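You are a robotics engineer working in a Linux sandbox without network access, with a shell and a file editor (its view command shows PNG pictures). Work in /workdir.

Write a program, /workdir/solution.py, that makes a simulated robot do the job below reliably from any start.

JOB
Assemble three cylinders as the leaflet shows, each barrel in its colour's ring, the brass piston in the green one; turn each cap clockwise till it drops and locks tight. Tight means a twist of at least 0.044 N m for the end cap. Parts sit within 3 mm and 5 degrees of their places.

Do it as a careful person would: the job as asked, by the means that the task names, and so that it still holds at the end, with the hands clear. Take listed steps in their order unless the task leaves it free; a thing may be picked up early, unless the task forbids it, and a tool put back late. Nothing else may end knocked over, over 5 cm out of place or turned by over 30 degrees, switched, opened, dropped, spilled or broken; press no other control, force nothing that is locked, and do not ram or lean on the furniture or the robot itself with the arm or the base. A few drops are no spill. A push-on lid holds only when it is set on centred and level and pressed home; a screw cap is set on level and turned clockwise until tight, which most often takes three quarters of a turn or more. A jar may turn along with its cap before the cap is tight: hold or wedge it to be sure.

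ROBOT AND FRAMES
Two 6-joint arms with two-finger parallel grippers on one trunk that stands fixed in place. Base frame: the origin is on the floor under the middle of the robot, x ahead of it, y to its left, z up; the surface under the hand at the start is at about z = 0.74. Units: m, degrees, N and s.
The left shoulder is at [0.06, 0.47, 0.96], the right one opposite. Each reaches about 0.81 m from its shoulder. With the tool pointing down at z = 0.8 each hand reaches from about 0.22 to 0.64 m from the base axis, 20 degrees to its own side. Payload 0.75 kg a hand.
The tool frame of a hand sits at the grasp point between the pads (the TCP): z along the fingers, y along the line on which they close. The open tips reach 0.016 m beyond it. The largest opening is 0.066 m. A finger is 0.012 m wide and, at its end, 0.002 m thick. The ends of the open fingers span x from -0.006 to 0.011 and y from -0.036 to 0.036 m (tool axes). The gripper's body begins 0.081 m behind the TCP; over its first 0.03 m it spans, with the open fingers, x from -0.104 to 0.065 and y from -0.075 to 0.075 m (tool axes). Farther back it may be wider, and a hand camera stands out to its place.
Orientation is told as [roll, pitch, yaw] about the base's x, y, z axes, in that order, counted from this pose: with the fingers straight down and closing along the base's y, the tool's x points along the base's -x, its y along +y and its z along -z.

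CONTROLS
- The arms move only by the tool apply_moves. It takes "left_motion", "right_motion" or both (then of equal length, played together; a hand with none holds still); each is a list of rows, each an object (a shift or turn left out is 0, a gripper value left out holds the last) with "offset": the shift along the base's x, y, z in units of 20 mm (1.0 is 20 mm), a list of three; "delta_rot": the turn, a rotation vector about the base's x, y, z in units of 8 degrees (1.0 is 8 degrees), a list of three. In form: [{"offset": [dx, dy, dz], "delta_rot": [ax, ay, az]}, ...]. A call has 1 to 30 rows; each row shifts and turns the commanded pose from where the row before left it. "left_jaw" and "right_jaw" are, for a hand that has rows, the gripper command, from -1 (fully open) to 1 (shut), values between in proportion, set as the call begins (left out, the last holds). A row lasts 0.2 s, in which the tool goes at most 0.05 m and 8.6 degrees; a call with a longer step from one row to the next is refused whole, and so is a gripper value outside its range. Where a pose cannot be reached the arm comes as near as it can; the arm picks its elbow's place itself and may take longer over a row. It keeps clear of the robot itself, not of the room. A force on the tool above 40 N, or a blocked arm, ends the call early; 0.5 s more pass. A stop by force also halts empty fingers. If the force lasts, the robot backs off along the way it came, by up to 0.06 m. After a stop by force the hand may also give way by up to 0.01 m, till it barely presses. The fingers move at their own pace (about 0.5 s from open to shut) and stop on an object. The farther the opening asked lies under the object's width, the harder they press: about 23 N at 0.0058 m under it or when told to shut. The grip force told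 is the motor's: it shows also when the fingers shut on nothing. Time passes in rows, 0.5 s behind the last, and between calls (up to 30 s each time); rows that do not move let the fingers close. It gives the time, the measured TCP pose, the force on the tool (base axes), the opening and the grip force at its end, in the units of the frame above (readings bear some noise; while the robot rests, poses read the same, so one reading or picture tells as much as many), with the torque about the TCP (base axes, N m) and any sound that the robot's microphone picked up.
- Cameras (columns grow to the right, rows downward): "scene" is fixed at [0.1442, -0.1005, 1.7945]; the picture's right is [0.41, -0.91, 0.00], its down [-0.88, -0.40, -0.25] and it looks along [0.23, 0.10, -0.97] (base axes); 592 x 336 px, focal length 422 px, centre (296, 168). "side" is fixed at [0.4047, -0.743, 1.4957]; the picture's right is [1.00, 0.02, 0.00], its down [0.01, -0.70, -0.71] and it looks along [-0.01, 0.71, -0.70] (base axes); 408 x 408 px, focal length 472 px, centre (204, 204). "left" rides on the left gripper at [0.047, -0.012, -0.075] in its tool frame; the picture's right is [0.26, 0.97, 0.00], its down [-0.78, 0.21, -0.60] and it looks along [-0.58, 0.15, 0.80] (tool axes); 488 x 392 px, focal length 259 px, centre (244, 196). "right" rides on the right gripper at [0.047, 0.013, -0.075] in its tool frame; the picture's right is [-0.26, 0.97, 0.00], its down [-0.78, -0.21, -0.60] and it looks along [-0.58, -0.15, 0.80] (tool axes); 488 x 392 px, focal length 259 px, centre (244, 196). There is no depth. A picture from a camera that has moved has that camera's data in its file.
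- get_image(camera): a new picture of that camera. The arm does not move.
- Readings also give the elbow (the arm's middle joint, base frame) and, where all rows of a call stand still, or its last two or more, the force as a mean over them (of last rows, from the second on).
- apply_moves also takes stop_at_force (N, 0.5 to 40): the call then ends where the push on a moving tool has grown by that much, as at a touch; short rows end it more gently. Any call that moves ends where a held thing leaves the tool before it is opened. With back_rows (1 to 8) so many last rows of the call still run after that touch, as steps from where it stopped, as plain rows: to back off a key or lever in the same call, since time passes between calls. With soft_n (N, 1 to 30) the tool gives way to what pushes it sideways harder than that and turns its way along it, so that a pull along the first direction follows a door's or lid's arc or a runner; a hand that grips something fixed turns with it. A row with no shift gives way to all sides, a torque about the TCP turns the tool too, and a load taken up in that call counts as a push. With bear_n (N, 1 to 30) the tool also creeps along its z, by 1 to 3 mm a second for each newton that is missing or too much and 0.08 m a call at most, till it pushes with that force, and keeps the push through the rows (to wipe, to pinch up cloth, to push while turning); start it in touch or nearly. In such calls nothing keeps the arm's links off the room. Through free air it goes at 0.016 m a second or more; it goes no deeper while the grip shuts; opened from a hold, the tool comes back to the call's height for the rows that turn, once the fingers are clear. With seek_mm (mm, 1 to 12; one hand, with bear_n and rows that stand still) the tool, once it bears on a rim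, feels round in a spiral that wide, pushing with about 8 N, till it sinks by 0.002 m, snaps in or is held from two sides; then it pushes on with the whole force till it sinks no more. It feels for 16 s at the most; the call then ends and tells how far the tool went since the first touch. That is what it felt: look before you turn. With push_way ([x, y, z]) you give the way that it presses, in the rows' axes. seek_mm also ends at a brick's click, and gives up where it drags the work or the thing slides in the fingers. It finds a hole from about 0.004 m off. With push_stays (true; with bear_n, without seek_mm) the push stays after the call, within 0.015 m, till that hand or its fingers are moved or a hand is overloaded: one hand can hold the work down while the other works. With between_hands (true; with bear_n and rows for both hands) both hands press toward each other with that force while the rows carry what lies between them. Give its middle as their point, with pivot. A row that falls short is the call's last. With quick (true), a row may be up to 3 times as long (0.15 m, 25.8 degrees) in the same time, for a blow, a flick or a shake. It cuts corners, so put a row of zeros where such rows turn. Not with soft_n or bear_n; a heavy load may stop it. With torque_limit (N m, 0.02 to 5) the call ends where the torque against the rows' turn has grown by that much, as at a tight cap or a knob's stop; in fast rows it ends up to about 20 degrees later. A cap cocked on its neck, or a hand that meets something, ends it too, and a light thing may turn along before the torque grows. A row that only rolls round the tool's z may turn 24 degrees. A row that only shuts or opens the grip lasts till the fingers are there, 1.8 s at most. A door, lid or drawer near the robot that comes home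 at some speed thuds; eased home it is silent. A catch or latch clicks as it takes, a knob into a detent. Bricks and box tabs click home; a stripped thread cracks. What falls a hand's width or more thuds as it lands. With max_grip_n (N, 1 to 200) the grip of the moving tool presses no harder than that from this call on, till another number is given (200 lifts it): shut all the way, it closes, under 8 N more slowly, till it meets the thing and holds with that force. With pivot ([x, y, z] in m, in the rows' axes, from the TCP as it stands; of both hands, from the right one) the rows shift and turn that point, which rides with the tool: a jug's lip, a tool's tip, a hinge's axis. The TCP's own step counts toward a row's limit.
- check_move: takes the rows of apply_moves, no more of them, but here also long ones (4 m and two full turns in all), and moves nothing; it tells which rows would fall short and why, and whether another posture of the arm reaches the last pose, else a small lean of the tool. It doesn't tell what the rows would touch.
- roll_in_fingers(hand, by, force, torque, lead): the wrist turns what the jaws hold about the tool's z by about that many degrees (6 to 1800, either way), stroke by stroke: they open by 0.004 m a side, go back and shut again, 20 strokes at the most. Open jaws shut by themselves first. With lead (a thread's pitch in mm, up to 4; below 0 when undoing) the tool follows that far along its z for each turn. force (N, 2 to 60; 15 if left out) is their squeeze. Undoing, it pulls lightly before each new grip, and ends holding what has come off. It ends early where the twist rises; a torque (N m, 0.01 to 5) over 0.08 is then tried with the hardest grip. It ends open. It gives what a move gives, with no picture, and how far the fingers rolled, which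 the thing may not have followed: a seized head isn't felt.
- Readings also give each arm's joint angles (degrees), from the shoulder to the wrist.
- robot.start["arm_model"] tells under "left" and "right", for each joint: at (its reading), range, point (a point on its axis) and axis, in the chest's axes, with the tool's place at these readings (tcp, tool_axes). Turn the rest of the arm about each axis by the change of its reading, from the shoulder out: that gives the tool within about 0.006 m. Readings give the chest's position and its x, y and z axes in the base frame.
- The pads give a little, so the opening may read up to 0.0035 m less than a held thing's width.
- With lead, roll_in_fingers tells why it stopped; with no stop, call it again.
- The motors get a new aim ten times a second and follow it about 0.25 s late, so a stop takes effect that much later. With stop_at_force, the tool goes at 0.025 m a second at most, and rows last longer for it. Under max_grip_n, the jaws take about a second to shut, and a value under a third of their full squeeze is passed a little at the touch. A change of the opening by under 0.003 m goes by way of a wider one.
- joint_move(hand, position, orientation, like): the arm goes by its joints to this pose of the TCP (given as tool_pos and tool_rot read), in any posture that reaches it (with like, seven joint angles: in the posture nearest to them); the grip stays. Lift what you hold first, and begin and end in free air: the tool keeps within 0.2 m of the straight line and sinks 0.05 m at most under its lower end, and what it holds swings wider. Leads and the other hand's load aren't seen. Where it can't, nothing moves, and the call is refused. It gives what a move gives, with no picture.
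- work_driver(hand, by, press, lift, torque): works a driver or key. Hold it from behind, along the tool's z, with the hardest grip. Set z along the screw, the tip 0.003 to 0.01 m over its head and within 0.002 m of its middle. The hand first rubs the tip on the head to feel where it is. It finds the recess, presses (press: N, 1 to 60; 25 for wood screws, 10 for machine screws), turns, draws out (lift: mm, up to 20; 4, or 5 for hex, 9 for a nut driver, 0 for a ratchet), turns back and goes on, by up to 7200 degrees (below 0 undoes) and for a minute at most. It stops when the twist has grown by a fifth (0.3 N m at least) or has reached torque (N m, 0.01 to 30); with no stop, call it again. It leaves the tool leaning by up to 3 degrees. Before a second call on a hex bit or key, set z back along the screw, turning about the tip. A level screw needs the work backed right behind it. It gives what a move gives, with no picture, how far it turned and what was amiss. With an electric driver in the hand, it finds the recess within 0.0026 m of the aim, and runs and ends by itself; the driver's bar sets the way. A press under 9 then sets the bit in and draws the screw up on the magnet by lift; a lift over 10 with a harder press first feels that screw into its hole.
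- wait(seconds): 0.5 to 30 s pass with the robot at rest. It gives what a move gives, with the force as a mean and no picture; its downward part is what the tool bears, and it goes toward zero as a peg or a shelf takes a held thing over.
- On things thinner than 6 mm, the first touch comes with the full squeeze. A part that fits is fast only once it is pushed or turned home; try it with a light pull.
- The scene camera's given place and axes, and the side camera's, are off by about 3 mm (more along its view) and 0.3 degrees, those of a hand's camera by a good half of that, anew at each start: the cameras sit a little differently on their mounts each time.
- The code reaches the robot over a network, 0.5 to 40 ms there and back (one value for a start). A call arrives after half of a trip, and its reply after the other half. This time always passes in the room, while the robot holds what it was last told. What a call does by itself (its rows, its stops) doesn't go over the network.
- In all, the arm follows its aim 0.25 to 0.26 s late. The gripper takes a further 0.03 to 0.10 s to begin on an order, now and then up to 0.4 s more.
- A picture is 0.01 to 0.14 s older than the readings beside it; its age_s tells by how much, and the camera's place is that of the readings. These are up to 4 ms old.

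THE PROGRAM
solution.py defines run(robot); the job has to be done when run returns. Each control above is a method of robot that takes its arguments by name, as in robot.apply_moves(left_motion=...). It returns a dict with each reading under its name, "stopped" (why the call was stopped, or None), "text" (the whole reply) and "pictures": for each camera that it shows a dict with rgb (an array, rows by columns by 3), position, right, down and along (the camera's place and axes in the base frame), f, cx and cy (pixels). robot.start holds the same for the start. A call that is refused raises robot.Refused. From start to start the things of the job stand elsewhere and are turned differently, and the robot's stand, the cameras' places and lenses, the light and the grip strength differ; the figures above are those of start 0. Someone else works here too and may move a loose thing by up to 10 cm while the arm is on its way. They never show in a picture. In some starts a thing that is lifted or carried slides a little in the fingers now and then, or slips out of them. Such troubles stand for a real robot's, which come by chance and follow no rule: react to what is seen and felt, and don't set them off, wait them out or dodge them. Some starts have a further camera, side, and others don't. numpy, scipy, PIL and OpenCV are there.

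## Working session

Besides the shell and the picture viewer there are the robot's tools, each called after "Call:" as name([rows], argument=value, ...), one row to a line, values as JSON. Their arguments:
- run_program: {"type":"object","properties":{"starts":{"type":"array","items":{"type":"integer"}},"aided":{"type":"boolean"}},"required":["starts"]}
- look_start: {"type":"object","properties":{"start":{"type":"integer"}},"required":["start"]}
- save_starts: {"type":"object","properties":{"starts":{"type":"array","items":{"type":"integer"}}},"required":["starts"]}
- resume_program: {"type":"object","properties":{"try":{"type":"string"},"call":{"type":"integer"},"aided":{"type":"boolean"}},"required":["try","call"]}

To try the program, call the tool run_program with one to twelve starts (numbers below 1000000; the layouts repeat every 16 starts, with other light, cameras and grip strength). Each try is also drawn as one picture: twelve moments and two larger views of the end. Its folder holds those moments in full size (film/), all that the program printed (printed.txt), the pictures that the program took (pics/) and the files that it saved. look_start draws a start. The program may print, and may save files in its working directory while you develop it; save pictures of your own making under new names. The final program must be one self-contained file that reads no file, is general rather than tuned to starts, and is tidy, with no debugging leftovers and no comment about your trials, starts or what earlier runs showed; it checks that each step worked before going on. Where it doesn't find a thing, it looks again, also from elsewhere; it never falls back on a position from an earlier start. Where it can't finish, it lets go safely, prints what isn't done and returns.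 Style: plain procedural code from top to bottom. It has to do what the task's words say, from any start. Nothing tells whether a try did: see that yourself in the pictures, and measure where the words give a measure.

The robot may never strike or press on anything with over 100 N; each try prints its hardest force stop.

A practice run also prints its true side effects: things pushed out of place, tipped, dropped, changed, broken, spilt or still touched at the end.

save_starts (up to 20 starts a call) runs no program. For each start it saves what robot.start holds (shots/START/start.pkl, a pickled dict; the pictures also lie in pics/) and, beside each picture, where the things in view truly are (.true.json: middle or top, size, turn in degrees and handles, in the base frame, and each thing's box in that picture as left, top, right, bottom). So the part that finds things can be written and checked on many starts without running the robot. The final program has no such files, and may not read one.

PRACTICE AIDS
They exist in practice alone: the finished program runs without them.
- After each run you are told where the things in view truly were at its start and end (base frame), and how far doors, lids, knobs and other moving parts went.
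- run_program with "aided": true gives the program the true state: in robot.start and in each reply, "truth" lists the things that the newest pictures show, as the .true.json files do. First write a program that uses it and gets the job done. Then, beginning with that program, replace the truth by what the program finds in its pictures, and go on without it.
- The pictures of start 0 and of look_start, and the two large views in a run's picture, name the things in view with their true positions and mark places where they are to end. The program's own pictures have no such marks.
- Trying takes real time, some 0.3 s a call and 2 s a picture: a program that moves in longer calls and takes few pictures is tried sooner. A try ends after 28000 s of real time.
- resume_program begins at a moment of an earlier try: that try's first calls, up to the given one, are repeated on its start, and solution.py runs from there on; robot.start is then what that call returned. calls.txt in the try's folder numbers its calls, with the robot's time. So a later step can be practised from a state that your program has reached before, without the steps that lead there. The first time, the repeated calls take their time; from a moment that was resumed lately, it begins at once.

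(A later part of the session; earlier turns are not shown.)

```bash
cd /workdir && cat lib/a_kin.py lib/b_move.py lib/e_plan.py
```

```text
"""Assembles three cylinders in the jig: barrels, then pistons, then springs, then bayonet caps.

Poses are 4 x 4 matrices in the base frame, lengths are metres and joint angles radians.
"""
import itertools

import cv2
import numpy as np
from scipy.spatial.transform import Rotation

MM = 0.001
DEG = np.pi / 180
TABLE = 0.74
SIDES = {"left": 1, "right": -1}


# ---------------------------------------------------------------- poses

def frame(place=(0, 0, 0), axes=np.eye(3)):
    pose = np.eye(4)
    pose[:3, :3], pose[:3, 3] = axes, place
    return pose


def rot_y(angle):
    c, s = np.cos(angle), np.sin(angle)
    return np.array([[c, 0, s], [0, 1, 0], [-s, 0, c]])


def rot_z(angle):
    c, s = np.cos(angle), np.sin(angle)
    return np.array([[c, -s, 0], [s, c, 0], [0, 0, 1]])


def invert(pose):
    return frame(-pose[:3, 3] @ pose[:3, :3], pose[:3, :3].T)


def carry(pose, points):
    """Points given in the pose's own frame, told in the frame outside it."""
    return np.asarray(points) @ pose[:3, :3].T + pose[:3, 3]


def raised(pose, height):
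    return frame((0, 0, height)) @ pose


def nudged(pose, step):
    """The pose shifted by step[:3] and turned on the spot by the rotation vector step[3:]."""
    return frame(pose[:3, 3] + step[:3], Rotation.from_rotvec(step[3:]).as_matrix() @ pose[:3, :3])


def step_between(a, b):
    turn = Rotation.from_matrix(b[:3, :3] @ a[:3, :3].T).as_rotvec()
    return np.concatenate([b[:3, 3] - a[:3, 3], turn])


def length(vectors):
    return np.linalg.norm(vectors, axis=-1)


def lean(pose):
    """Angle between the pose's z axis and the vertical."""
    return np.arccos(np.clip(pose[2, 2], -1, 1))


def bearing(way):
    return np.arctan2(way[1], way[0])


def grid(*axes):
    return np.stack(np.meshgrid(*axes, indexing="ij"), -1).reshape(-1, len(axes))


# ---------------------------------------------------------------- arm model

SHOULDER = {"left": np.array([0.06, 0.47, 0.96]), "right": np.array([0.06, -0.47, 0.96])}
UPPER_ARM, FOREARM, WRIST, ELBOW_CRANK = 0.30585, 0.3, 0.1997, 11.227 * DEG
JOINT_SIGNS = {"left": np.array([-1, 1, 1, -1, 1, -1]), "right": np.ones(6)}
JOINT_LOW = np.array([-120, -70, 24, -120, 9, -170]) * DEG
JOINT_HIGH = np.array([120, 69.5, 160, 120, 120, 170]) * DEG
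# Spread of the arm's errors: joint offsets, sag per metre of lever, shift of the stand.
ERROR_SPREAD = np.r_[np.array([2, 1, 1, 3, 2, 3]) * DEG, np.array([0.01, 1, 2, 6, 6, 0.01]) * DEG,
                     12 * MM, 12 * MM, 5 * MM]


def forward(hand, q):
    """Tool pose for the joints waist, shoulder, elbow, forearm roll, wrist pitch and wrist roll."""
    forearm = rot_z(q[0]) @ rot_y(q[1] + q[2])
    axes = forearm @ rot_z(q[3]) @ rot_y(q[4]) @ rot_z(q[5])
    upper = rot_z(q[0]) @ rot_y(q[1] + ELBOW_CRANK)
    return frame(SHOULDER[hand] + UPPER_ARM * upper[:, 2] + FOREARM * forearm[:, 2] + WRIST * axes[:, 2], axes)


def inverse(hand, pose):
    """Joints for a tool pose; beyond reach, those of the stretched arm."""
    wrist = pose[:3, 3] - WRIST * pose[:3, 2] - SHOULDER[hand]
    bend = np.arccos(np.clip((wrist @ wrist - UPPER_ARM ** 2 - FOREARM ** 2) / (2 * UPPER_ARM * FOREARM), -1, 1))
    waist = np.arctan2(wrist[1], wrist[0])
    upper = (np.arctan2(np.hypot(*wrist[:2]), wrist[2])
             - np.arctan2(FOREARM * np.sin(bend), UPPER_ARM + FOREARM * np.cos(bend)))
    rest = (rot_z(waist) @ rot_y(upper + bend)).T @ pose[:3, :3]
    return np.array([waist, upper - ELBOW_CRANK, bend + ELBOW_CRANK, np.arctan2(rest[1, 2], rest[0, 2]),
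                     np.arccos(np.clip(rest[2, 2], -1, 1)), np.arctan2(rest[2, 1], -rest[2, 0])])


def jacobian(q, point=(0, 0, 0)):
    """Shift of a point of the tool, and turn of the tool, for a unit turn of each joint."""
    waist = rot_z(q[0])
    forearm = waist @ rot_y(q[1] + q[2])
    rolled = forearm @ rot_z(q[3])
    tool = rolled @ rot_y(q[4]) @ rot_z(q[5])
    elbow = UPPER_ARM * (waist @ rot_y(q[1] + ELBOW_CRANK))[:, 2]
    wrist = elbow + FOREARM * forearm[:, 2]
    axes = np.array([waist[:, 2], waist[:, 1], waist[:, 1], forearm[:, 2], rolled[:, 1], tool[:, 2]])
    pivots = np.array([np.zeros(3), np.zeros(3), elbow, wrist, wrist, wrist])
    return np.vstack([np.cross(axes, wrist + WRIST * tool[:, 2] + tool @ point - pivots).T, axes.T])


def joint_error(arm, q):
    return arm["errors"][:6] - arm["errors"][6:12] * jacobian(q)[2]


def true_pose(arm, q=None):
    """Where the tool truly is when its joints read q (by default, as they read now)."""
    q = arm["q"] if q is None else q
    return frame(arm["errors"][12:]) @ forward(arm["hand"], q + joint_error(arm, q))


def joints_for(arm, pose):
    """The joint readings at which the tool truly has this pose."""
    q = inverse(arm["hand"], frame(-arm["errors"][12:]) @ pose)
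    return q - joint_error(arm, q - arm["errors"][:6])


def outward(arm, place):
    """Level axes whose x points from the arm's shoulder to the place."""
    return rot_z(bearing(place - SHOULDER[arm["hand"]]))


# ---------------------------------------------------------------- motion

# Half the dead band that friction gives each joint, its droop per metre of lever, its stiffness in N m per radian.
PLAY = np.array([0.14, 0.6, 0.35, 0.12, 0.1, 0.3]) * DEG
DROOP = np.array([0, 2.1, 1.7, 1.8, 1.5, 0]) * DEG
STIFFNESS = np.array([45, 260, 240, 60, 55, 10])
FULL_OPENING = 66 * MM
ROW_UNITS = np.repeat([20 * MM, 8 * DEG], 3)
PINCH = np.array([4.2, 0, 12]) * MM


def new_arm(robot, hand):
    arm = {"robot": robot, "hand": hand, "errors": np.zeros(len(ERROR_SPREAD)), "sightings": [],
           "side": np.zeros(6), "wiggle": 1.2 * DEG, "held": None, "parked": False, "camera known": False,
           "shunned": [], "elbow slack": 0.0}
    take_readings(arm, robot.start)
    arm["aim"], arm["command"] = arm["q"], forward(hand, arm["q"])
    arm["mount"] = invert(forward(hand, arm["q"])) @ camera_pose(robot.start["pictures"][hand])
    return arm


def take_readings(arm, reply):
    """Notes a reply's readings; the tool pose and the joint angles are merged into one set of joints."""
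    hand = arm["hand"]
    axes = Rotation.from_euler("xyz", reply[hand + "_tool_rot"], degrees=True).as_matrix() @ rot_y(np.pi)
    q = np.radians(np.delete(reply[hand + "_joint angles"], 2)) * JOINT_SIGNS[hand]
    weight = np.repeat([DEG / MM, 1], 3)
    miss = step_between(forward(hand, q), frame(reply[hand + "_tool_pos"], axes)) * weight
    system = np.vstack([jacobian(q) * weight[:, None], np.eye(6)])
    arm["q"] = q + np.linalg.lstsq(system, np.r_[miss, np.zeros(6)], rcond=None)[0]
    arm["opening"], arm["push"] = reply[hand + "_grip_width"], reply[hand + "_force"][2]
    arm["reply"] = reply


def balanced(q, push=0.0):
    """The command under which the joints rest at q while the fingers bear down with push newtons."""
    return q + jacobian(q, PINCH)[2] * (DROOP - push / STIFFNESS)


def hold_here(arm):
    """Commands the pose that the arm has, so that its command is known again after a stop."""
    arm["aim"], arm["side"] = arm["q"], np.zeros(6)
    arm["command"] = forward(arm["hand"], balanced(arm["q"]))
    angles = Rotation.from_matrix(arm["command"][:3, :3] @ rot_y(np.pi)).as_euler("xyz", degrees=True)
    try:
        take_readings(arm, arm["robot"].joint_move(
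            hand=arm["hand"], position=arm["command"][:3, 3].tolist(), orientation=angles.tolist(),
            like=list(arm["reply"][arm["hand"] + "_joint angles"])))
    except arm["robot"].Refused:
        arm["command"] = forward(arm["hand"], arm["q"])


def send(arm, rows, **options):
    """Plays the rows, and notes how far the elbow's command lies from where its motor would be idle."""
    for first in range(0, len(rows), 30):
        reply = arm["robot"].apply_moves(**{arm["hand"] + "_motion": rows[first:first + 30]}, **options)
        take_readings(arm, reply)
        if reply["stopped"]:
            hold_here(arm)
            if any(rows):
                raise RuntimeError(reply["stopped"])
    torque = jacobian(arm["q"])[:, 2] @ np.r_[reply[arm["hand"] + "_force"], reply[arm["hand"] + "_torque"]]
    slack = (inverse(arm["hand"], arm["command"]) - balanced(arm["q"]))[2] + torque / STIFFNESS[2]
    arm["elbow slack"] += 0.3 * (np.clip(slack, -1.5 * DEG, 1.5 * DEG) - arm["elbow slack"])


def poses_between(hand, start, end):
    """Poses, at most one row apart, that lead evenly from one set of joints to another."""
    count = 1
    while True:
        poses = [forward(hand, q) for q in np.linspace(start, end, count + 1)]
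        steps = np.array([step_between(a, b) for a, b in zip(poses, poses[1:])])
        excess = max(length(steps[:, :3]).max() / 0.04, length(steps[:, 3:]).max() / (8.4 * DEG))
        if excess <= 1:
            return poses[1:]
        count = int(np.ceil(count * excess))


def rows_to(arm, q):
    """The rows that move the arm's command to these joints, rounded as the robot would round them."""
    rows = []
    for pose in poses_between(arm["hand"], inverse(arm["hand"], arm["command"]), q):
        step = np.round(step_between(arm["command"], pose) / ROW_UNITS / 0.005) * 0.005
        arm["command"] = nudged(arm["command"], step * ROW_UNITS)
        rows.append({"offset": step[:3].tolist(), "delta_rot": step[3:].tolist()})
    return rows


def within_range(path):
    """A list of joint readings, with each joint held at its end where the path would pass that."""
    return np.clip(np.unwrap(path, axis=0), JOINT_LOW - 2 * DEG, JOINT_HIGH + DEG)


def drive(arm, path, rest=2, push=0.0, **options):
    """Follows a list of joint readings, allowing for friction, while bearing down with push newtons."""
    rows = []
    for q, force in zip(within_range([arm["aim"], *path])[1:], np.broadcast_to(push, len(path))):
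        arm["side"] = np.clip(arm["side"] + (q - arm["aim"]) / (0.1 * DEG), -1, 1)
        if force:
            arm["side"][1] = 1
        rows += rows_to(arm, balanced(q, force) + arm["side"] * PLAY)
        arm["aim"] = q
    send(arm, rows + [{}] * rest, **options)
    if abs(arm["q"] - arm["aim"])[:5].max() > 2.5 * DEG:
        dbg("  short", arm["q"] / DEG, arm["aim"] / DEG)  #D
        arm["shunned"].append(arm["aim"])
        hold_here(arm)
        raise RuntimeError("the arm has fallen short")


def line(arm, start, goal, pace):
    """Joints that lead the tool in a straight line, by pace at a time."""
    step = step_between(start, goal)
    count = int(max(length(step[:3]) / pace, length(step[3:]) / (7 * DEG))) + 1
    return [joints_for(arm, nudged(start, step * (i + 1) / count)) for i in range(count)]


def glide(arm, goal, pace=10 * MM, **options):
    drive(arm, line(arm, true_pose(arm, arm["aim"]), goal, pace), **options)


def joint_step(arm, miss, point, free):
    """The turns of the free joints that shift a point of the tool by miss[:3], and turn it by miss[3:] if they can."""
    weight = np.array([1, 1, 1, 0.02, 0.02, 0.02])
    turns = np.linalg.lstsq(jacobian(arm["q"], point) * free * weight[:, None], miss * weight, rcond=None)[0]
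    return turns * free


def trim(arm, turns):
    """Turns the joints a little, without bearing down hard.

    A joint that has stuck is urged on harder, and one that is to stay is eased. The arm ignores tiny
    orders, so each comes with a small roll of the wrist, to and fro.
    """
    rest, side = balanced(arm["q"]), np.sign(turns)
    rest[2] += arm["elbow slack"]
    urge = inverse(arm["hand"], arm["command"]) - rest
    urge[:3] = (side * np.maximum(side * urge, 0.7 * PLAY))[:3]
    urge[5] = arm["wiggle"] = -arm["wiggle"]
    command = rest + np.clip(urge + turns, -3 * DEG, 3 * DEG)
    command[1] = min(command[1], balanced(arm["q"], 9.0)[1] + PLAY[1])
    send(arm, rows_to(arm, command))
    arm["aim"], arm["side"] = arm["q"], np.zeros(6)


def settle(arm, goal, across=0.9 * MM, upward=1.6 * MM, point=PINCH, tries=10):
    """In free air: trims the joints till a point of the tool is where the goal pose has it.

    The big joints move in jerks, so the last millimetres are left to the wrist.
    """
    for _ in range(tries):
        pose = true_pose(arm)
        miss = np.r_[carry(goal, point) - carry(pose, point), step_between(pose, goal)[3:]]
        if length(miss[:2]) < across and abs(miss[2]) < upward and length(miss[3:5]) < DEG + across / WRIST:
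            return True
        off = abs(joints_for(arm, goal) - arm["q"]) / DEG
        free = np.array([off[0] > 0.3, abs(miss[2]) > 0.8 * upward or off[2] > 0.8, off[2] > 0.8, 1, 1, 1])
        trim(arm, 0.6 * joint_step(arm, miss, point, free))
    dbg("   unsettled", miss / np.repeat([MM, DEG], 3))  #D
    return False


def jaw_order(arm, opening, force=200):
    return {arm["hand"] + "_jaw": float(np.clip(1 - 2 * opening / FULL_OPENING, -1, 1)), "max_grip_n": force}


def set_jaws(arm, opening, force=200, rows=4):
    send(arm, [{}] * rows, **jaw_order(arm, opening, force))


# ---------------------------------------------------------------- planning

YAWS = np.arange(0, 360, 10) * DEG
TILTS = np.array([-40, -34, -27, -20, -10, 0, 10, 20, 30, 36, 42, 47, 52, 57]) * DEG
SIGHT = np.array([-0.44, 0, 0.9])
HOPELESS = 60.0
BODY = np.vstack([grid([-104, -62], np.linspace(-75, 75, 5), [-95, -140]),
                  grid([-20, 22, 65], np.linspace(-75, 75, 5), [-81]), grid([38, 60], [-24, 0, 24], [-68]),
                  grid([-40, 40], [-40, 40], [-160, -230])]) * MM
FINGER = np.vstack([tip + np.linspace(0, 1, 9)[:, None] ** 1.6 * np.subtract(root, tip) for tip, root in [
    ((-1.2, 0, 16.6), (-21, 5.6, -40)), ((-1.2, 2.6, 16.6), (-21, 27, -40)), ((4, 2.6, 16.5), (0, 27, -40)),
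    ((10, 2.6, 16.4), (20, 27, -40)), ((10, 0, 16.4), (20, 6, -40))]])
# An obstacle is an upright box with rounded corners: x, y, yaw, half length, half width, radius, top.
ROBOT_STAND = (-0.33, 0, 0, 0.5, 1, 0, TABLE + 0.09)
# The robot keeps these points of its hand this far from its stand.
KNUCKLES, KEEP_OFF = np.array([(0, 30, -45), (0, -30, -45)]) * MM, 43 * MM


def box(pose, half_length, half_width, radius, height):
    return (*pose[:2, 3], bearing(pose[:, 0]), half_length, half_width, radius, pose[2, 3] + height)


def obstacles(world, but=None):
    """All that stands on the table, but for the parts at one place."""
    boxes = [ROBOT_STAND]
    if world["jig"] is not None:
        boxes += [box(world["jig"], 0.04, 0.126, 0, 0)]
        boxes += [box(ring_pose(world["jig"], ring), 0, 0, 27.2 * MM, 7.8 * MM) for ring in RINGS]
    if world["leaflet"] is not None:
        boxes += [box(world["leaflet"], LEAFLET[0] * (1 - level), LEAFLET[1], 0, LEAFLET[2] * (level + 0.1))
                  for level in np.arange(0, 1, 0.1)]
    boxes += [box(pose, 0, 0, 30 * MM, 0) for pose in world["stand"]]
    for part in world["loose"] + world["fitted"]:
        if but is None or length(part["pose"][:2, 3] - but[:2]) > 6 * MM:
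            size = SIZES[part["kind"]]
            boxes += [box(part["pose"], 0, 0, size[0], size[1])]
    return np.array(boxes)


def gap(points, boxes):
    """The least distance between the points and the boxes; below zero if a point is inside one."""
    x, y, yaw, half_length, half_width, radius, top = boxes.T
    dx, dy = points[:, :1] - x, points[:, 1:2] - y
    a = abs(dx * np.cos(yaw) + dy * np.sin(yaw)) - half_length
    b = abs(dy * np.cos(yaw) - dx * np.sin(yaw)) - half_width
    beside = np.hypot(np.maximum(a, 0), np.maximum(b, 0)) + np.minimum(np.maximum(a, b), 0) - radius
    return np.maximum(beside, points[:, 2:] - top).min()


def finger_gap(pose, opening, boxes):
    return gap(carry(pose, np.vstack([on_finger(FINGER, side, opening) for side in (-1, 1)]) * MM), boxes)


def body_gap(pose, boxes):
    points = carry(pose, BODY)
    return min(gap(points, boxes), points[:, 2].min() - TABLE - 8 * MM)


def stand_gap(arm, q):
    return gap(carry(forward(arm["hand"], q), KNUCKLES), np.array([ROBOT_STAND])) - KEEP_OFF


def hand_pose(place, yaw, tilt, back=0.0):
    """The pose that pinches at the place, or stands back from it along the camera's line of sight.

    The fingers close on the level; with a tilt below zero the camera is on the upper side.
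    """
    axes = rot_z(yaw) @ rot_y(np.pi - tilt)
    return frame(place - axes @ (PINCH + back * SIGHT), axes)


def strain(arm, pose, opening, boxes):
    """How awkward a pose is: a stretched arm, a straight wrist, joints near their ends, little room."""
    q = joints_for(arm, pose)
    spare = np.minimum(q - JOINT_LOW, JOINT_HIGH - q) / DEG
    if spare.min() < 0:
        return HOPELESS
    lacks = np.r_[(np.array([10, 9.5, 31, 30, 23, 12]) - spare) / (5, 3, 12, 20, 9, 6),
                  (7 - finger_gap(pose, opening, boxes) / MM) / 2, (20 - body_gap(pose, boxes) / MM) / 4,
                  (12 - stand_gap(arm, q) / MM) / 4,
                  [4 - length(q - failed) / (10 * DEG) for failed in arm["shunned"]]]
    return min(np.sum(np.maximum(lacks, 0) ** 2) + 0.2 * q[3] ** 2, HOPELESS)


def detour(arm, pose):
    return 0.15 * abs(inverse(arm["hand"], pose) - arm["q"]).max() + 0.3 * arm["parked"]


def route(arm, goal, boxes):
    """Joints that lead up, across and down to the goal, as low as is clear of the obstacles."""
    start = true_pose(arm, arm["aim"])
    margin = 0.015 if arm["held"] is None else 0.03
    best_room, best_path = -1.0, None
    for height, inward in sorted(grid([0.07, 0.09, 0.12, 0.17, 0.32], [0, 0.06, 0.12]), key=sum):
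        ends = [raised(pose, max(TABLE + height - pose[2, 3], 0)) for pose in (start, goal)]
        first, last = (within_range([joints_for(arm, low), joints_for(arm, high)])[1]
                       for low, high in zip((start, goal), ends))
        poses = []
        for t in np.linspace(0, 1, len(poses_between(arm["hand"], first, last)) + 2):
            pose = true_pose(arm, first + t * (last - first))
            pose[:3, 3] -= inward * np.sin(np.pi * t) * outward(arm, pose[:3, 3])[:, 0]
            pose[2, 3] = (1 - t) * ends[0][2, 3] + t * ends[1][2, 3]
            poses.append(pose)
        path = np.unwrap([joints_for(arm, pose) for pose in poses], axis=0)
        room = min(min(finger_gap(pose, arm["opening"], boxes) - margin, body_gap(pose, boxes) - 0.02)
                   for pose in poses[1:-1])
        room -= max(np.max(JOINT_LOW - path), np.max(path - JOINT_HIGH), 3 * DEG) - 3 * DEG
        if room > best_room:
            best_room, best_path = room, path
        if room >= 0:
            break
    return best_path


def travel(world, arm, goal, opening=None):
    """Takes the hand to a pose in free air, with the other arm out of the way."""
    for other in world["arms"]:
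        if other is not arm:
            park(world, other)
    arm["parked"] = False
    follow_route(world, arm, goal, opening)


def follow_route(world, arm, goal, opening=None):
    across = route(arm, goal, obstacles(world))
    up = line(arm, true_pose(arm, arm["aim"]), true_pose(arm, across[0]), 0.02)
    down = line(arm, true_pose(arm, across[-1]), goal, 0.015)
    drive(arm, [*up, *across, *down], **({} if opening is None else jaw_order(arm, opening)))


def park(world, arm):
    if not arm["parked"]:
        follow_route(world, arm, hand_pose(np.array([0.36, 0.44 * SIDES[arm["hand"]], TABLE + 0.29]), 0, 0))
        arm["parked"] = True


def viewpoint(world, arms, place, back, yaws=YAWS[::2], tilts=TILTS, best_tilt=-27 * DEG):
    """The arm and the pose that suit best for a look at the place."""
    boxes = obstacles(world)
    options = []
    for arm, yaw, tilt in itertools.product(arms, yaws, tilts):
        pose = hand_pose(place, yaw, tilt, back)
        cost = strain(arm, pose, FULL_OPENING, boxes) + detour(arm, pose) + 3 * abs(tilt - best_tilt)
        options.append((cost, arm, pose))
    cost, arm, pose = min(options, key=lambda option: option[0])
    return (arm, pose) if cost < HOPELESS / 3 else (None, None)
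```

```bash
cd /workdir && cat lib/f_survey.py lib/i_run.py
```

```text
# ---------------------------------------------------------------- looking round

# Places on the left arm's side that are looked at from high up; the right arm's are their mirror images.
OVERVIEW = [(0.42, 0), (0.31, 0.26), (0.6, 0.29)]
# Looks at the jig from unlike postures: shift along it, distance, yaw from the shoulder's bearing, tilt.
PROBES = [(0.04, 0.13, -140, -35), (0.06, 0.06, 155, -25), (0.04, 0.07, 50, 25), (0.06, 0.1, -10, 10)]


def blockers_in(world, view):
    """The fitted parts and the part in the hand, as shapes and poses."""
    parts = [(SHAPES[part["kind"]], part["pose"]) for part in world["fitted"] if part["kind"] != "spring"]
    if view["held"] is not None:
        parts.append((SHAPES[view["held"]["kind"]], view["tool"] @ view["held"]["pose"]))
    return parts


def reckon_camera(view):
    """Places a hand view anew, by what is now known of its arm's errors."""
    view["tool"] = true_pose(view["arm"], view["q"])
    view["camera"] = view["tool"] @ view["arm"]["mount"]


def is_believable(world, jig):
    """Whether the jig is seen no farther from its place than an arm's errors can explain."""
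    shift, turn = length(step_between(world["jig"], jig).reshape(2, 3))
    return shift < 0.09 and turn < 20 * DEG


def sight_jig(world, view):
    """Gives the jig's pose as a hand view shows it, or None, and learns the arm's errors from it.

    While those are known only roughly, the jig is sought more widely and must match better.
    """
    reckon_camera(view)
    arm, blockers, shape = view["arm"], blockers_in(world, view), SHAPES["jig"]
    rough = len(arm["sightings"]) < 5
    guesses = [world["jig"]] if arm["sightings"] else []
    found = find_jig(view) if rough else None
    if found is not None and is_believable(world, found):
        guesses.append(found)
    guesses = [sweep(view, shape, guess, 8 * MM if rough else 4 * MM, blockers) for guess in guesses
               if len(visible_edges(view, shape, guess, blockers)[0]) >= (300 if rough else 120)]
    if not guesses:
        return None
    spread, reaches = ((20, 20, 20, 5, 5, 5), (6, 4, 3, 2, 2)) if rough else ((4, 4, 4, 1.5, 1.5, 1.5), (3, 3, 2, 2))
    seen, share, information = max((fit_shape(view, shape, guess, spread, blockers, reaches) for guess in guesses),
                                   key=lambda fit: fit[1])
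    dbg("    jig", arm["hand"], share, step_between(world["jig"], seen) / np.repeat([MM, DEG], 3))  #D
    if share < (0.68 if rough else 0.55):
        return None
    learn_errors(arm, view, world["jig"], seen, information)
    seen = invert(view["tool"]) @ seen
    reckon_camera(view)
    return view["tool"] @ seen


def look(world, arm):
    view = hand_view(arm)
    view["jig"] = sight_jig(world, view)
    return view


def look_at(world, arms, place, back, **choice):
    """Goes to look at a place with one of these arms; gives the view, or None if the place is out of reach."""
    arm, pose = viewpoint(world, arms, np.array(place), back, **choice)
    if arm is None:
        return None
    travel(world, arm, pose, FULL_OPENING)
    if not arm["camera known"]:
        calibrate_camera(arm)
    return hand_view(arm) if world["jig"] is None else look(world, arm)


def scene_view(world):
    """A new picture from the fixed camera. Until the jig is found, it is looked for in that."""
    picture = world["robot"].get_image(camera="scene")["pictures"]["scene"]
    view = make_view(picture, camera_pose(picture))
    view["call"] = len(_LOG)  #D
    guess = find_jig(view) if world["jig"] is None else None
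    if guess is not None:
        world["jig"] = fit_shape(view, SHAPES["jig"], guess, (5, 5, 0.1, 0.01, 0.01, 3), reaches=(3, 2, 2))[0]
    return view


def doubt(world, part):
    """How much surer a find must be, where such a part has been gone for in vain."""
    return 0.12 * sum(kind == part["kind"] and length(place - part["pose"][:2, 3]) < 12 * MM
                      for kind, place in world["misses"])


def note_parts(world, view):
    """Adds what a view shows to the list of loose parts; of two that overlap, the surer one stays."""
    for kind in sorted({kind for kind, _ in steps_left(world)}):
        for part in spot_parts(world, view, kind, locate_upright):
            rivals = [other for other in world["loose"] if length(other["pose"][:2, 3] - part["pose"][:2, 3])
                      < max(SIZES[kind][0] + SIZES[other["kind"]][0] - 4 * MM, 18 * MM * (other["kind"] == kind))]
            needed = [other["score"] + (part["range"] - other["range"]) * (other["kind"] == kind) for other in rivals]
            if part["score"] > max([(0.48 if kind == "spring" else 0.6) + doubt(world, part), *needed]):
                forget(world, *rivals)
                world["loose"].append(part)


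def forget(world, *parts):
    for group in ("loose", "fitted"):
        world[group] = [other for other in world[group] if not any(other is part for part in parts)]


def survey(world):
    """Finds the jig, the leaflet, the mat and the parts, and learns the errors of both arms."""
    for arm in world["arms"]:
        hold_here(arm)
        park(world, arm)
    scene, views = scene_view(world), []
    for arm, (x, y) in itertools.product(world["arms"], OVERVIEW):
        views.append(look_at(world, [arm], (x, y * SIDES[arm["hand"]], TABLE), 0.29))
        if world["jig"] is None:
            scene_view(world)
    views = [view for view in views if view]
    if world["jig"] is None:
        guesses = [guess for guess in map(find_jig, views) if guess is not None]
        if not guesses:
            raise RuntimeError("the jig is nowhere to be seen")
        world["jig"] = nudged(guesses[0], np.median([step_between(guesses[0], guess) for guess in guesses], 0))
    for view in views:
        sight_jig(world, view)
    world["leaflet"] = find_leaflet([scene, *views], world["jig"])
    for arm, (shift, back, yaw, tilt) in itertools.product(world["arms"][::-1], PROBES):
        side = SIDES[arm["hand"]]
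        place = world["jig"][:3, 3] + (0, shift * side, 0)
        yaws = bearing(place - SHOULDER[arm["hand"]]) + side * (yaw + np.arange(-20, 21, 10)) * DEG
        views.append(look_at(world, [arm], place, back, yaws=yaws, best_tilt=tilt * DEG))
    for view in filter(None, views):
        reckon_camera(view)
        note("survey", view=slim(view))  #D
        note_parts(world, view)
        world["mat"] += sample(colour_map(view, "mat") - 0.65 * view["clear"], project(view, FIELD))
    world["stand"] = [part["pose"] for part in world["loose"] if part["kind"] == "cap"]
    note("mat", mat=world["mat"], jig=world["jig"], leaflet=world["leaflet"])  #D
    show_parts(world)  #D


def loose_parts(world, kind):
    return [part for part in world["loose"] if part["kind"] == kind]


def look_round(world, kind, place):
    """Notes the parts that show round a place, and looks closer where a part of this kind merely seems to be."""
    view = look_at(world, world["arms"], place, 0.2)
    if view is None:
        return
    note("search", view=slim(view), at=np.array(place))  #D
    note_parts(world, view)
    hints = [part for part in spot_parts(world, view, kind, locate_anyhow) if part["score"] > 0.3 + doubt(world, part)]
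    for hint in sorted(hints, key=lambda part: -part["score"])[:2]:
        if not loose_parts(world, kind):
            view = look_at(world, world["arms"], hint["pose"][:3, 3], 0.06)
            if view and examine(view, hint, 10 * MM) and looks_right(view, kind, hint["pose"]):
                world["loose"].append(hint)


def search(world, kind):
    """Looks for a part: first round the place where one was lost, then all over the table."""
    jig = world["jig"][:3, 3]
    places = list(grid([jig[0] - 0.14, jig[0] + 0.16], jig[1] + np.linspace(-0.36, 0.36, 5), [TABLE]))
    places.sort(key=lambda place: length(place - world["lost at"]))
    for place in [(*world["lost at"][:2], TABLE), *places]:
        look_round(world, kind, place + 0.06 * (world["vain searches"] > 0) * rot_z(2.4 * world["vain searches"])[:, 0])
        if loose_parts(world, kind):
            return
    world["misses"].clear()
    world["vain searches"] += 1
    raise RuntimeError(f"no {kind} is to be seen")


def examine(view, part, reach):
    """Refits a loose part's pose to a close view, and tells whether its shape is there."""
    pose, score = locate_anyhow(view, part["kind"], part["pose"], reach)
    dbg("  examine", part["kind"], score, step_between(part["pose"], pose)[:3] / MM, "lean", lean(pose) / DEG, tru(pose, part["kind"]))  #D
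    note("examine", view=slim(view), fits=[(part["kind"], pose)])  #D
    if score > 0.38:
        part.update(pose=pose, score=score, range=0.0)
    return score > 0.38


def turned_to_gap(view, barrel):
    """A barrel's pose with its x axis through one of the three dark gaps between its ledges."""
    points = circle(16.5, 25, count=72)[:, :3]
    pixels = project(view, carry(barrel, points))
    shown = sample(view["clear"], pixels) > 0.99
    angle, light = bearing(points.T)[shown], np.log(sample(view["image"], pixels).sum(1) + 20)[shown]
    waves = np.column_stack([wave(k * angle) for k in (3, 1, 0) for wave in (np.cos, np.sin)])
    third = np.linalg.lstsq(waves, light, rcond=None)[0][:2]
    return barrel @ frame(axes=rot_z(bearing(-third) / 3))


def turned_to_lug(view, cap):
    """A cap's pose with its x axis through one of the three lugs that show under its rim from the side."""
    points = circle(16.5, 0.3, count=120)[:, :3]
    eye = carry(invert(cap), view["camera"][:3, 3])
    pixels = project(view, carry(cap, points))
    angle = bearing(points.T)
    shown = (np.cos(angle - bearing(eye)) > 0.3) & (sample(view["clear"], pixels) > 0.99)
    shown &= ~hidden(points, eye, np.array([(0, 20.6, -1, 5, 8)]) * MM)
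    orange = sample(view["image"], pixels)[shown] @ (1, 0, -1)
    turns = np.arange(0, 120, 2) * DEG
    lugs = np.cos(3 * (angle[shown] - turns[:, None])) > np.cos(33 * DEG)
    return cap @ frame(axes=rot_z(turns[np.argmax(lugs @ (orange - np.percentile(orange, 70)))]))


# ---------------------------------------------------------------- the job

STEPS = ([(ring + " barrel", ring) for ring in RINGS]
         + [("brass piston" if ring == "green" else "red piston", ring) for ring in RINGS]
         + [(kind, ring) for kind in ("spring", "cap") for ring in RINGS])
ATTEMPTS, MISHAPS = 30, 10


def is_done(world, kind, ring):
    part = fitted_part(world, ring, sort_of(kind))
    return part is not None and part["done"]


def steps_left(world):
    return [step for step in STEPS if not is_done(world, *step)]


def free_hands(world):
    """Sets down what a hand still holds, and lifts both hands clear of the work."""
    for arm in world["arms"]:
        if is_holding(arm):
            set_down(world, arm, [arm])
        elif not arm["parked"]:
            if arm["held"] is not None:
                world["lost at"] = foot(arm)
            let_go(arm)


def do_step(world, kind, ring):
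    world["relays"], mishaps, trouble = 0, 0, None
    for _ in range(ATTEMPTS):
        try:
            if trouble:
                free_hands(world)
            trouble, part = None, fitted_part(world, ring, sort_of(kind))
            if part is None:
                dbg("STEP", kind, ring)  #D
                fit_part(world, choose_part(world, kind, ring), ring)
            else:
                finish_part(world, part)
        except (RuntimeError, world["robot"].Refused) as error:
            dbg("TROUBLE", error)  #D
            trouble, mishaps = error, mishaps + 1
            if mishaps == MISHAPS:
                raise
        if is_done(world, kind, ring):
            return
    raise RuntimeError(f"the {kind} for the {ring} ring does not go home")


def withdraw(world):
    """Leaves both hands empty and clear of the work."""
    for _ in range(3):
        try:
            free_hands(world)
            for arm in world["arms"]:
                park(world, arm)
            return
        except (RuntimeError, world["robot"].Refused) as trouble:
            print("Hindered in withdrawing:", trouble)


def run(robot):
    world = {"robot": robot, "arms": [new_arm(robot, hand) for hand in SIDES], "jig": None, "leaflet": None,
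             "mat": np.zeros(FIELD.shape[:2]), "stand": [], "loose": [], "fitted": [], "misses": [],
             "vain searches": 0}
    try:
        survey(world)
        world["lost at"] = world["jig"][:3, 3]
        for kind, ring in STEPS:
            do_step(world, kind, ring)
    except (RuntimeError, robot.Refused) as trouble:
        print("Stopped:", trouble)
    withdraw(world)
    for kind, ring in steps_left(world):
        print(f"Not done: the {kind} for the {ring} ring")
```

```bash
cd /workdir && cat lib/g_handle.py
```

```text
# ---------------------------------------------------------------- picking up and setting down

# For each sort of part, in millimetres: the fingertips' height on it, its width there, and the grip in newtons.
GRIPS = {"barrel": (14, 39.2, 200), "piston": (13.5, 7, 200), "spring": (9.5, 14.7, 8), "cap": (3.5, 39.2, 200)}
# In millimetres above the jig's plate: the mouth that a part enters, and the seat on which it ends.
MOUTHS = {"barrel": 7.8, "piston": 23.4, "spring": 23.4, "cap": 25}
SEATS = {"barrel": 0, "piston": 2.5, "spring": 7, "cap": 21}
# The tilt of the hand at which each sort is handled best.
BEST_TILTS = {"barrel": -20 * DEG, "piston": -20 * DEG, "spring": -25 * DEG, "cap": 5 * DEG}
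TIPS = np.array([(10, 0, 16.4), (-1.2, 0, 16.6)]) * MM
PAD_CORNERS = np.array([(10, 0, 16.4), (-6, 0, 16.4)]) * MM
LIGHT_GRIP = 3
RELAY_COST = 4.0
SLIDES = np.array([0, 3, 6, 9]) * MM
# For fitting a part in the fingers: the spread, the swings in degrees that are tried, the margin by which
# a slide or a swing must match better, and the least match that is trusted.
IN_HAND = {"barrel": ((1.5, 0.6, 1, 1, 4, 1), [0], 0.06, 0.35),
           "piston": ((1.5, 0.12, 0.05, 0.05, 4, 0.05), [0], 0.12, 0.35),
           "spring": ((1.5, 0.5, 0.05, 4, 8, 0.05), [0, -15, 15], 0.05, 0.64),
           "cap": ((1.5, 0.6, 1, 1, 4, 1), [0], 0.06, 0.35)}


def sort_of(kind):
    return kind.split()[-1]


def open_width(kind):
    return (GRIPS[sort_of(kind)][1] + 13) * MM


def tip_pose(place, yaw, tilt, corners=TIPS):
    """The pose that has the lowest corners of the fingertips on either side of a place."""
    hand = hand_pose(np.zeros(3), yaw, tilt)
    tips = carry(hand, corners)
    return frame(place - tips[tips[:, 2] < tips[:, 2].min() + 0.5 * MM].mean(0)) @ hand


def grip_pose(kind, pose, yaw, tilt):
    """The hand's pose for gripping a part that has this pose."""
    if has_fallen(pose):
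        place = np.r_[carry(pose, (0, 0, 0.75 * SIZES[kind][1]))[:2], lowest(kind, pose) + 1.5 * MM]
        return tip_pose(place, yaw, tilt, PAD_CORNERS)
    hand = hand_pose(np.zeros(3), yaw, tilt)
    height = GRIPS[sort_of(kind)][0] * MM - carry(hand, TIPS)[:, 2].min()
    return frame(carry(pose, (0, 0, height))) @ hand


def grip_costs(world, kind, pose):
    """How awkward it is to hold a part at this pose, for each arm, tilt and yaw."""
    boxes = obstacles(world, but=pose[:3, 3])
    return np.array([[[strain(arm, grip_pose(kind, pose, yaw, tilt), open_width(kind), boxes)
                       + 3 * (tilt - BEST_TILTS[sort_of(kind)]) ** 2
                       for yaw in YAWS] for tilt in TILTS] for arm in world["arms"]])


def cheapest(world, costs):
    arm, tilt, yaw = np.unravel_index(costs.argmin(), costs.shape)
    return world["arms"][arm], TILTS[tilt], YAWS[yaw]


def plan_grip(world, part, seat):
    """For each arm, tilt and yaw: the cost of bringing the part to its seat, and whether one grip will do."""
    take, give = grip_costs(world, part["kind"], part["pose"]), grip_costs(world, part["kind"], seat)
    if has_fallen(part["pose"]):
        # The fingers must close across its axis, and the hand should lean over its top, so as to tip it up.
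        along = np.cos(YAWS - bearing(part["pose"][:, 2]))
        take += HOPELESS * (abs(along) < np.cos(6 * DEG)) + 30 * np.maximum(38 * DEG + np.outer(TILTS, along), 0)
        return take, np.zeros(take.shape, bool)
    relayed = give.min() + RELAY_COST * (1 + 2 * world["relays"])
    if part.get("lugs known"):
        turn = round((bearing(part["pose"][:, 0]) - bearing(seat[:, 0])) / YAWS[1])
        give = np.min([np.roll(give, turn + k * len(YAWS) // 3, 2) for k in range(3)], 0)
    else:
        give = np.broadcast_to(give.min(2, keepdims=True), give.shape)
    return take + np.minimum(give, relayed), give < relayed


def lose(world, part):
    forget(world, part)
    world["lost at"] = part["pose"][:3, 3]
    world["misses"].append((part["kind"], part["pose"][:2, 3]))
    raise RuntimeError(f"the {part['kind']} is not where it was")


def read_lugs(world, cap):
    view = look_at(world, world["arms"], carry(cap["pose"], (0, 0, 16 * MM)), 0.03, tilts=np.array([30, 35, 40]) * DEG,
                   best_tilt=40 * DEG)
    if not view or not examine(view, cap, 15 * MM):
        lose(world, cap)
    cap.update({"pose": turned_to_lug(view, cap["pose"]), "lugs known": True})
    dbg("  lug error", phase_error(cap["pose"], "cap", 60))  #D
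    note("lugs", view=slim(view), fits=[("cap", cap["pose"])])  #D


def approach(world, part, seat):
    """Brings a hand over the part; gives the arm, the grip's yaw and tilt, and whether that grip reaches the seat."""
    chosen = None
    for _ in range(3):
        costs, direct = plan_grip(world, part, seat)
        if chosen is not None and costs[chosen] < costs.min() + 1.5:
            break
        if costs.min() >= HOPELESS:
            lose(world, part)
        chosen = np.unravel_index(costs.argmin(), costs.shape)
        arm, tilt, yaw = cheapest(world, costs)
        dbg(" plan", part["kind"], part["pose"][:3, 3] / MM, arm["hand"], "tilt", tilt / DEG, "yaw", yaw / DEG, "cost", costs.min(), direct[chosen])  #D
        travel(world, arm, raised(grip_pose(part["kind"], part["pose"], yaw, tilt), 0.04 * np.cos(tilt)), FULL_OPENING)
        view = look(world, arm)
        there = examine(view, part, 15 * MM) and (tilt > 33 * DEG or looks_right(view, part["kind"], part["pose"]))
        if not there:
            forget(world, part)
        note_parts(world, view)
        if not there:
            lose(world, part)
    return arm, yaw, tilt, direct[chosen]


def pick_up(world, arm, part, yaw, tilt):
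    """Grips the part that the hand hovers over, and lifts it."""
    kind = part["kind"]
    tips, width, force = GRIPS[sort_of(kind)]
    above = SIZES[kind][1] + (6 - tips) * MM
    glide(arm, raised(grip_pose(kind, part["pose"], yaw, tilt), above), **jaw_order(arm, open_width(kind)))
    if not examine(hand_view(arm), part, 4 * MM):
        lose(world, part)
    goal = grip_pose(kind, part["pose"], yaw, tilt)
    settle(arm, raised(goal, above), across=1.5 * MM, upward=3 * MM)
    glide(arm, goal, pace=3 * MM)
    settle(arm, goal, upward=(0.7 if kind == "cap" else 1.3) * MM, tries=10)
    dbg("  at grip", step_between(goal, true_pose(arm)) / np.repeat([MM, DEG], 3))  #D
    set_jaws(arm, 0, force, rows=8)
    dbg("  closed", arm["opening"] / MM)  #D
    if abs(arm["opening"] / MM - width) > 2.5:
        raise RuntimeError(f"the fingers have missed the {kind}")
    forget(world, part)
    pose = invert(true_pose(arm)) @ part["pose"]
    squared = nudged(pose, np.r_[0, -pose[1, 3], 0, np.cross(pose[:3, 2], pose[:3, 2] * (1, 0, 1))])
    arm["held"] = dict(part, pose=squared, gripped=squared, fallen=has_fallen(part["pose"]))
    glide(arm, raised(goal, 0.03))
    check_hold(hand_view(arm))


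def is_holding(arm):
    return arm["held"] is not None and abs(arm["opening"] / MM - GRIPS[sort_of(arm["held"]["kind"])][1]) < 3


def check_hold(view):
    """Refits the pose of the part in the fingers, but for its spin. It may have slid, and a spring may have swung."""
    arm, kind, gripped = view["arm"], view["held"]["kind"], view["held"]["gripped"]
    if not is_holding(arm):
        raise RuntimeError(f"the {kind} has slipped")
    spread, swings, margin, least = IN_HAND[sort_of(kind)]
    guesses = [frame(PINCH, rot_y(swing * DEG)) @ frame(-PINCH) @ gripped @ frame((0, 0, -slide))
               for slide in SLIDES for swing in swings]
    fits = [locate(dict(view, camera=arm["mount"]), kind, guess, (5 * MM, 0), spread) for guess in guesses]
    pose, score = max(fits, key=lambda fit: fit[1] + margin * (fit is fits[0]))
    dbg("  slides", np.array([fit[1] for fit in fits]))  #D
    if score > least:
        view["held"]["pose"] = nudged(gripped, np.r_[(pose - gripped)[:3, 3], np.cross(gripped[:3, 2], pose[:3, 2])])
    dbg("  held", score, step_between(gripped, view["held"]["pose"]) / np.repeat([MM, DEG], 3), "lean", lean(view["tool"] @ pose) / DEG, tru(view["tool"] @ pose, kind))  #D
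    note("held", view=slim(view), fits=[(kind, view["tool"] @ pose)])  #D


def holding_pose(arm, target, height=0.0):
    """The pose of the hand that has the held part at this height over the target."""
    return raised(target @ invert(arm["held"]["pose"]), height)


def easiest(world, arm, targets, turns=YAWS):
    """Of these poses for the held part, each spun by any of the turns, the least awkward one."""
    boxes = obstacles(world, but=targets[0][:3, 3])
    return min((target @ frame(axes=rot_z(turn)) for target in targets for turn in turns), key=lambda target: (
        strain(arm, holding_pose(arm, target), arm["opening"], boxes) + detour(arm, holding_pose(arm, target))))


def let_go(arm):
    """Stops bearing down, opens the fingers a little, and rises clear. Fingers that meet a wall are eased off it.

    The grip is slackened first, since a hard grip that snaps open jolts the work.
    """
    drive(arm, [arm["q"]], rest=0)
    if is_holding(arm):
        set_jaws(arm, 0, LIGHT_GRIP)
    wide = min(arm["opening"] + 8 * MM, FULL_OPENING)
    set_jaws(arm, wide, rows=6)
    if arm["opening"] < wide - 3 * MM:
        dbg("NOTE wall")  #D
        set_jaws(arm, arm["opening"] - 1.3 * MM, rows=8)
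    arm["held"] = None
    glide(arm, raised(true_pose(arm), 0.035), pace=5 * MM)


def free_spot(world, arms):
    """A place on the bare mat that these arms reach with ease."""
    room = cv2.distanceTransform(np.uint8(world["mat"] > 0), cv2.DIST_L2, 3)[::6, ::6].ravel() * CELL
    places, boxes = FIELD[::6, ::6].reshape(-1, 3), obstacles(world)
    room = np.minimum(room + 0.03, [gap(place[None], boxes[boxes[:, 6] > TABLE]) for place in places])
    stretch = np.max([abs(length(places[:, :2] - SHOULDER[arm["hand"]][:2]) - 0.45) for arm in arms], 0)
    return places[np.argmin(stretch + 3 * np.maximum(0.07 - room, 0) + 0.3 * length(places - world["jig"][:3, 3]))]


def tipped_up(world, arm, place):
    """A pose for the fallen part in the hand, from which it drops on its foot, or else lies well for the next grip."""
    kind, held = arm["held"]["kind"], arm["held"]["pose"]
    leans = np.array([lean(hand_pose(place, 0, tilt) @ held) for tilt in TILTS if tilt < 50 * DEG])
    tilt = TILTS[np.argmin(leans if leans.min() < 36 * DEG else abs(leans - FALLEN[kind]))]
    yaws = bearing(place - SHOULDER[arm["hand"]]) + YAWS[abs(np.sin(YAWS)) > 0.8]
    poses = [hand_pose(place, yaw, tilt) @ held for yaw in yaws]
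    return easiest(world, arm, [raised(pose, TABLE - lowest(kind, pose)) for pose in poses], [0])


def set_down(world, arm, arms):
    """Stands the held part on the mat, where these arms reach it."""
    place = free_spot(world, arms)
    target = tipped_up(world, arm, place) if arm["held"]["fallen"] else easiest(world, arm, [frame(place)])
    dbg(" set down", target[:3, 3] / MM, lean(target) / DEG)  #D
    travel(world, arm, holding_pose(arm, target, 0.02))
    check_hold(look(world, arm))
    glide(arm, holding_pose(arm, target, 8 * MM), pace=4 * MM)
    lower(arm, arm["held"]["pose"][:3, 3], np.r_[foot(arm)[:2], target[2, 3]], 6 * MM)
    spin = bearing(true_pose(arm) @ arm["held"]["pose"][:, 0])
    world["loose"].append(dict(arm["held"], pose=frame((*foot(arm)[:2], TABLE), rot_z(spin)), score=1.0, range=0.3))
    let_go(arm)


# ---------------------------------------------------------------- fitting parts

# How a part is led in: its cant in degrees, and how deep it must go in millimetres.
ENTRIES = {"barrel": (0, 4.5), "piston": (12, 7), "spring": (4, 4.3), "cap": (0, 2.8)}
SINK = 1.3 * MM


def foot(arm):
    """Where the middle of the held part's underside is."""
    return carry(true_pose(arm), arm["held"]["pose"][:3, 3])


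def lower(arm, point, place, depth, sway=np.zeros(3), patience=0):
    """Lowers a point of the tool, such as the held part's foot, to a place and on by a depth, with a light push.

    While it stands on something, it is rubbed to and fro and urged aside by sway, for patience steps.
    """
    first, sunk, rubs, aside, unloaded = true_pose(arm), 0.5 * MM, 0, np.zeros(3), [1.0]
    trail = []  #D
    for _ in range(30 + patience):
        start, before = carry(true_pose(arm), point), aside
        spare = np.median(unloaded) + (5 if start[2] > place[2] + 2.5 * MM else 1.8) - arm["push"]
        if sunk >= 0.5 * MM:
            unloaded.append(arm["push"])
        elif spare < 0:
            rubs += 1
            aside = rubs * sway + (0.6 + 0.1 * rubs) * MM * rot_z(2.6 * rubs)[:, 0]
        if start[2] <= place[2] - depth or rubs > patience or length((place - start)[:2]) > 6 * MM:
            break
        miss = 0.35 * (place + before - start) + aside - before
        miss = np.r_[miss[:2], -np.clip(sunk, 0, SINK), 0, 0, step_between(true_pose(arm), first)[5]]
        turns = joint_step(arm, miss, point, np.array([0, 1, 0, 1, 1, 1]))
        turns[1] = -SINK * np.clip((spare + 1) / 2.5, 0.01, 1) / jacobian(arm["q"])[2, 1]
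        trim(arm, turns)
        sunk = start[2] - carry(true_pose(arm), point)[2]
        trail.append(np.r_[(carry(true_pose(arm), point) - place) @ outward(arm, place) / MM, rubs])  #D
    if arm["held"]: note("lower", trail=np.array(trail), kind=arm["held"]["kind"], place=place)  #D
    if arm["held"]: dbg("  lower", len(trail), (foot(arm) - place + (0, 0, depth)) / MM, rubs, tru(frame(foot(arm)), arm["held"]["kind"]))  #D


def fitted_part(world, ring, sort):
    return next((part for part in world["fitted"] if part["ring"] == ring and sort_of(part["kind"]) == sort), None)


def axis_seen(world, view, ring):
    """The pose of a ring, or of the barrel in it, as a close view shows it; and how sure the match is."""
    blockers = blockers_in(world, view)
    jig, score = locate(view, "jig", world["jig"] if view["jig"] is None else view["jig"], 3 * MM,
                        (2, 2, 1, 0.3, 0.3, 0.3), blockers)
    barrel = fitted_part(world, ring, "barrel")
    if barrel is None or not barrel["done"]:
        return ring_pose(jig, ring), score
    others = [blocker for blocker in blockers if blocker[1] is not barrel["pose"]]
    pose, share = locate(view, barrel["kind"], ring_pose(jig, ring), 1.5 * MM, (1, 1, 0.3, 0.1, 0.1, 0.01), others)
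    return (pose, max(score, share)) if share > 0.3 else (ring_pose(jig, ring), score)


def sight_mouth(world, arm, ring, mouth, height):
    """Holds the part over the mouth and looks at both; gives the mouth's pose as it is seen."""
    glide(arm, holding_pose(arm, mouth, height), pace=4 * MM)
    view = look(world, arm)
    check_hold(view)
    axis, score = axis_seen(world, view, ring)
    place = carry(axis, (0, 0, MOUTHS[sort_of(arm["held"]["kind"])] * MM))
    dbg("  axis", score, (place - mouth[:3, 3]) / MM)  #D
    note("axis", view=slim(view), fits=[(ring + " barrel", axis)])  #D
    return frame(place, mouth[:3, :3]) if score > 0.5 else mouth


def insert(world, arm, ring, seat):
    """Brings the held part into its ring or barrel, and lets it go there.

    A canted part lands with its low edge inside the mouth, and that edge leads it in. A cap is only set on.
    """
    sort = sort_of(arm["held"]["kind"])
    cant, depth = ENTRIES[sort]
    turn = np.r_[0, 0, 0, cant * DEG * outward(arm, seat[:3, 3])[:, 1]]
    mouth = easiest(world, arm, [nudged(seat, turn), nudged(seat, -turn)], YAWS[::12 if sort == "cap" else 1])
    travel(world, arm, holding_pose(arm, mouth, 0.022))
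    mouth = sight_mouth(world, arm, ring, mouth, 0.02)
    for attempt in range(4):
        mouth = sight_mouth(world, arm, ring, mouth, 9 * MM)
        sway = 2.5 * MM * mouth[:3, 2] * (1, 1, 0)
        target = frame(0.2 * MM * attempt * rot_z(2.4 * attempt)[:, 0] - 2 * sway) @ mouth
        settle(arm, holding_pose(arm, target, 8 * MM), upward=3 * MM, point=arm["held"]["pose"][:3, 3])
        lower(arm, arm["held"]["pose"][:3, 3], target[:3, 3], depth * MM, sway, patience=12 * (sort != "cap"))
        miss = (foot(arm) - target[:3, 3]) / MM
        if miss[2] < -0.6 * depth or (sort == "cap" and np.all(abs(miss) < (1.5, 1.5, 3))):
            if sort == "spring":
                centring = np.r_[(mouth[:3, 3] - foot(arm))[:2], max(-depth - miss[2], 0) * MM]
                settle(arm, frame(centring) @ true_pose(arm), tries=4)
            return let_go(arm)
    glide(arm, holding_pose(arm, mouth, 0.02), pace=4 * MM)
    raise RuntimeError(f"the {sort} does not go in")


def mouth_pose(world, kind, ring):
    barrel = fitted_part(world, ring, "barrel")
    return raised(barrel["pose"] if barrel else ring_pose(world["jig"], ring), MOUTHS[sort_of(kind)] * MM)


def choose_part(world, kind, ring):
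    """The loose part of this kind that is surest and easiest to bring to the ring."""
    if not loose_parts(world, kind):
        search(world, kind)
    return min(loose_parts(world, kind), key=lambda part: (
        plan_grip(world, part, mouth_pose(world, kind, ring))[0].min() + 60 * max(0.65 - part["score"], 0)))


def fit_part(world, part, ring):
    """Moves a part: into its place if one grip will do, or else to where the next grip can."""
    kind, seat = part["kind"], mouth_pose(world, part["kind"], ring)
    if kind == "cap" and not part.get("lugs known"):
        read_lugs(world, part)
    arm, yaw, tilt, direct = approach(world, part, seat)
    pick_up(world, arm, part, yaw, tilt)
    forget(world, fitted_part(world, ring, sort_of(kind)))
    if direct:
        try:
            insert(world, arm, ring, seat)
        finally:
            if not is_holding(arm):
                pose = raised(ring_pose(world["jig"], ring), SEATS[sort_of(kind)] * MM)
                world["fitted"].append(dict(kind=kind, ring=ring, pose=pose, done=False, nudges=0, slides=0))
    else:
        nearest = min(world["arms"], key=lambda other: length(seat[:3, 3] - SHOULDER[other["hand"]]))
        set_down(world, arm, [arm, nearest])
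        world["relays"] += 1
```

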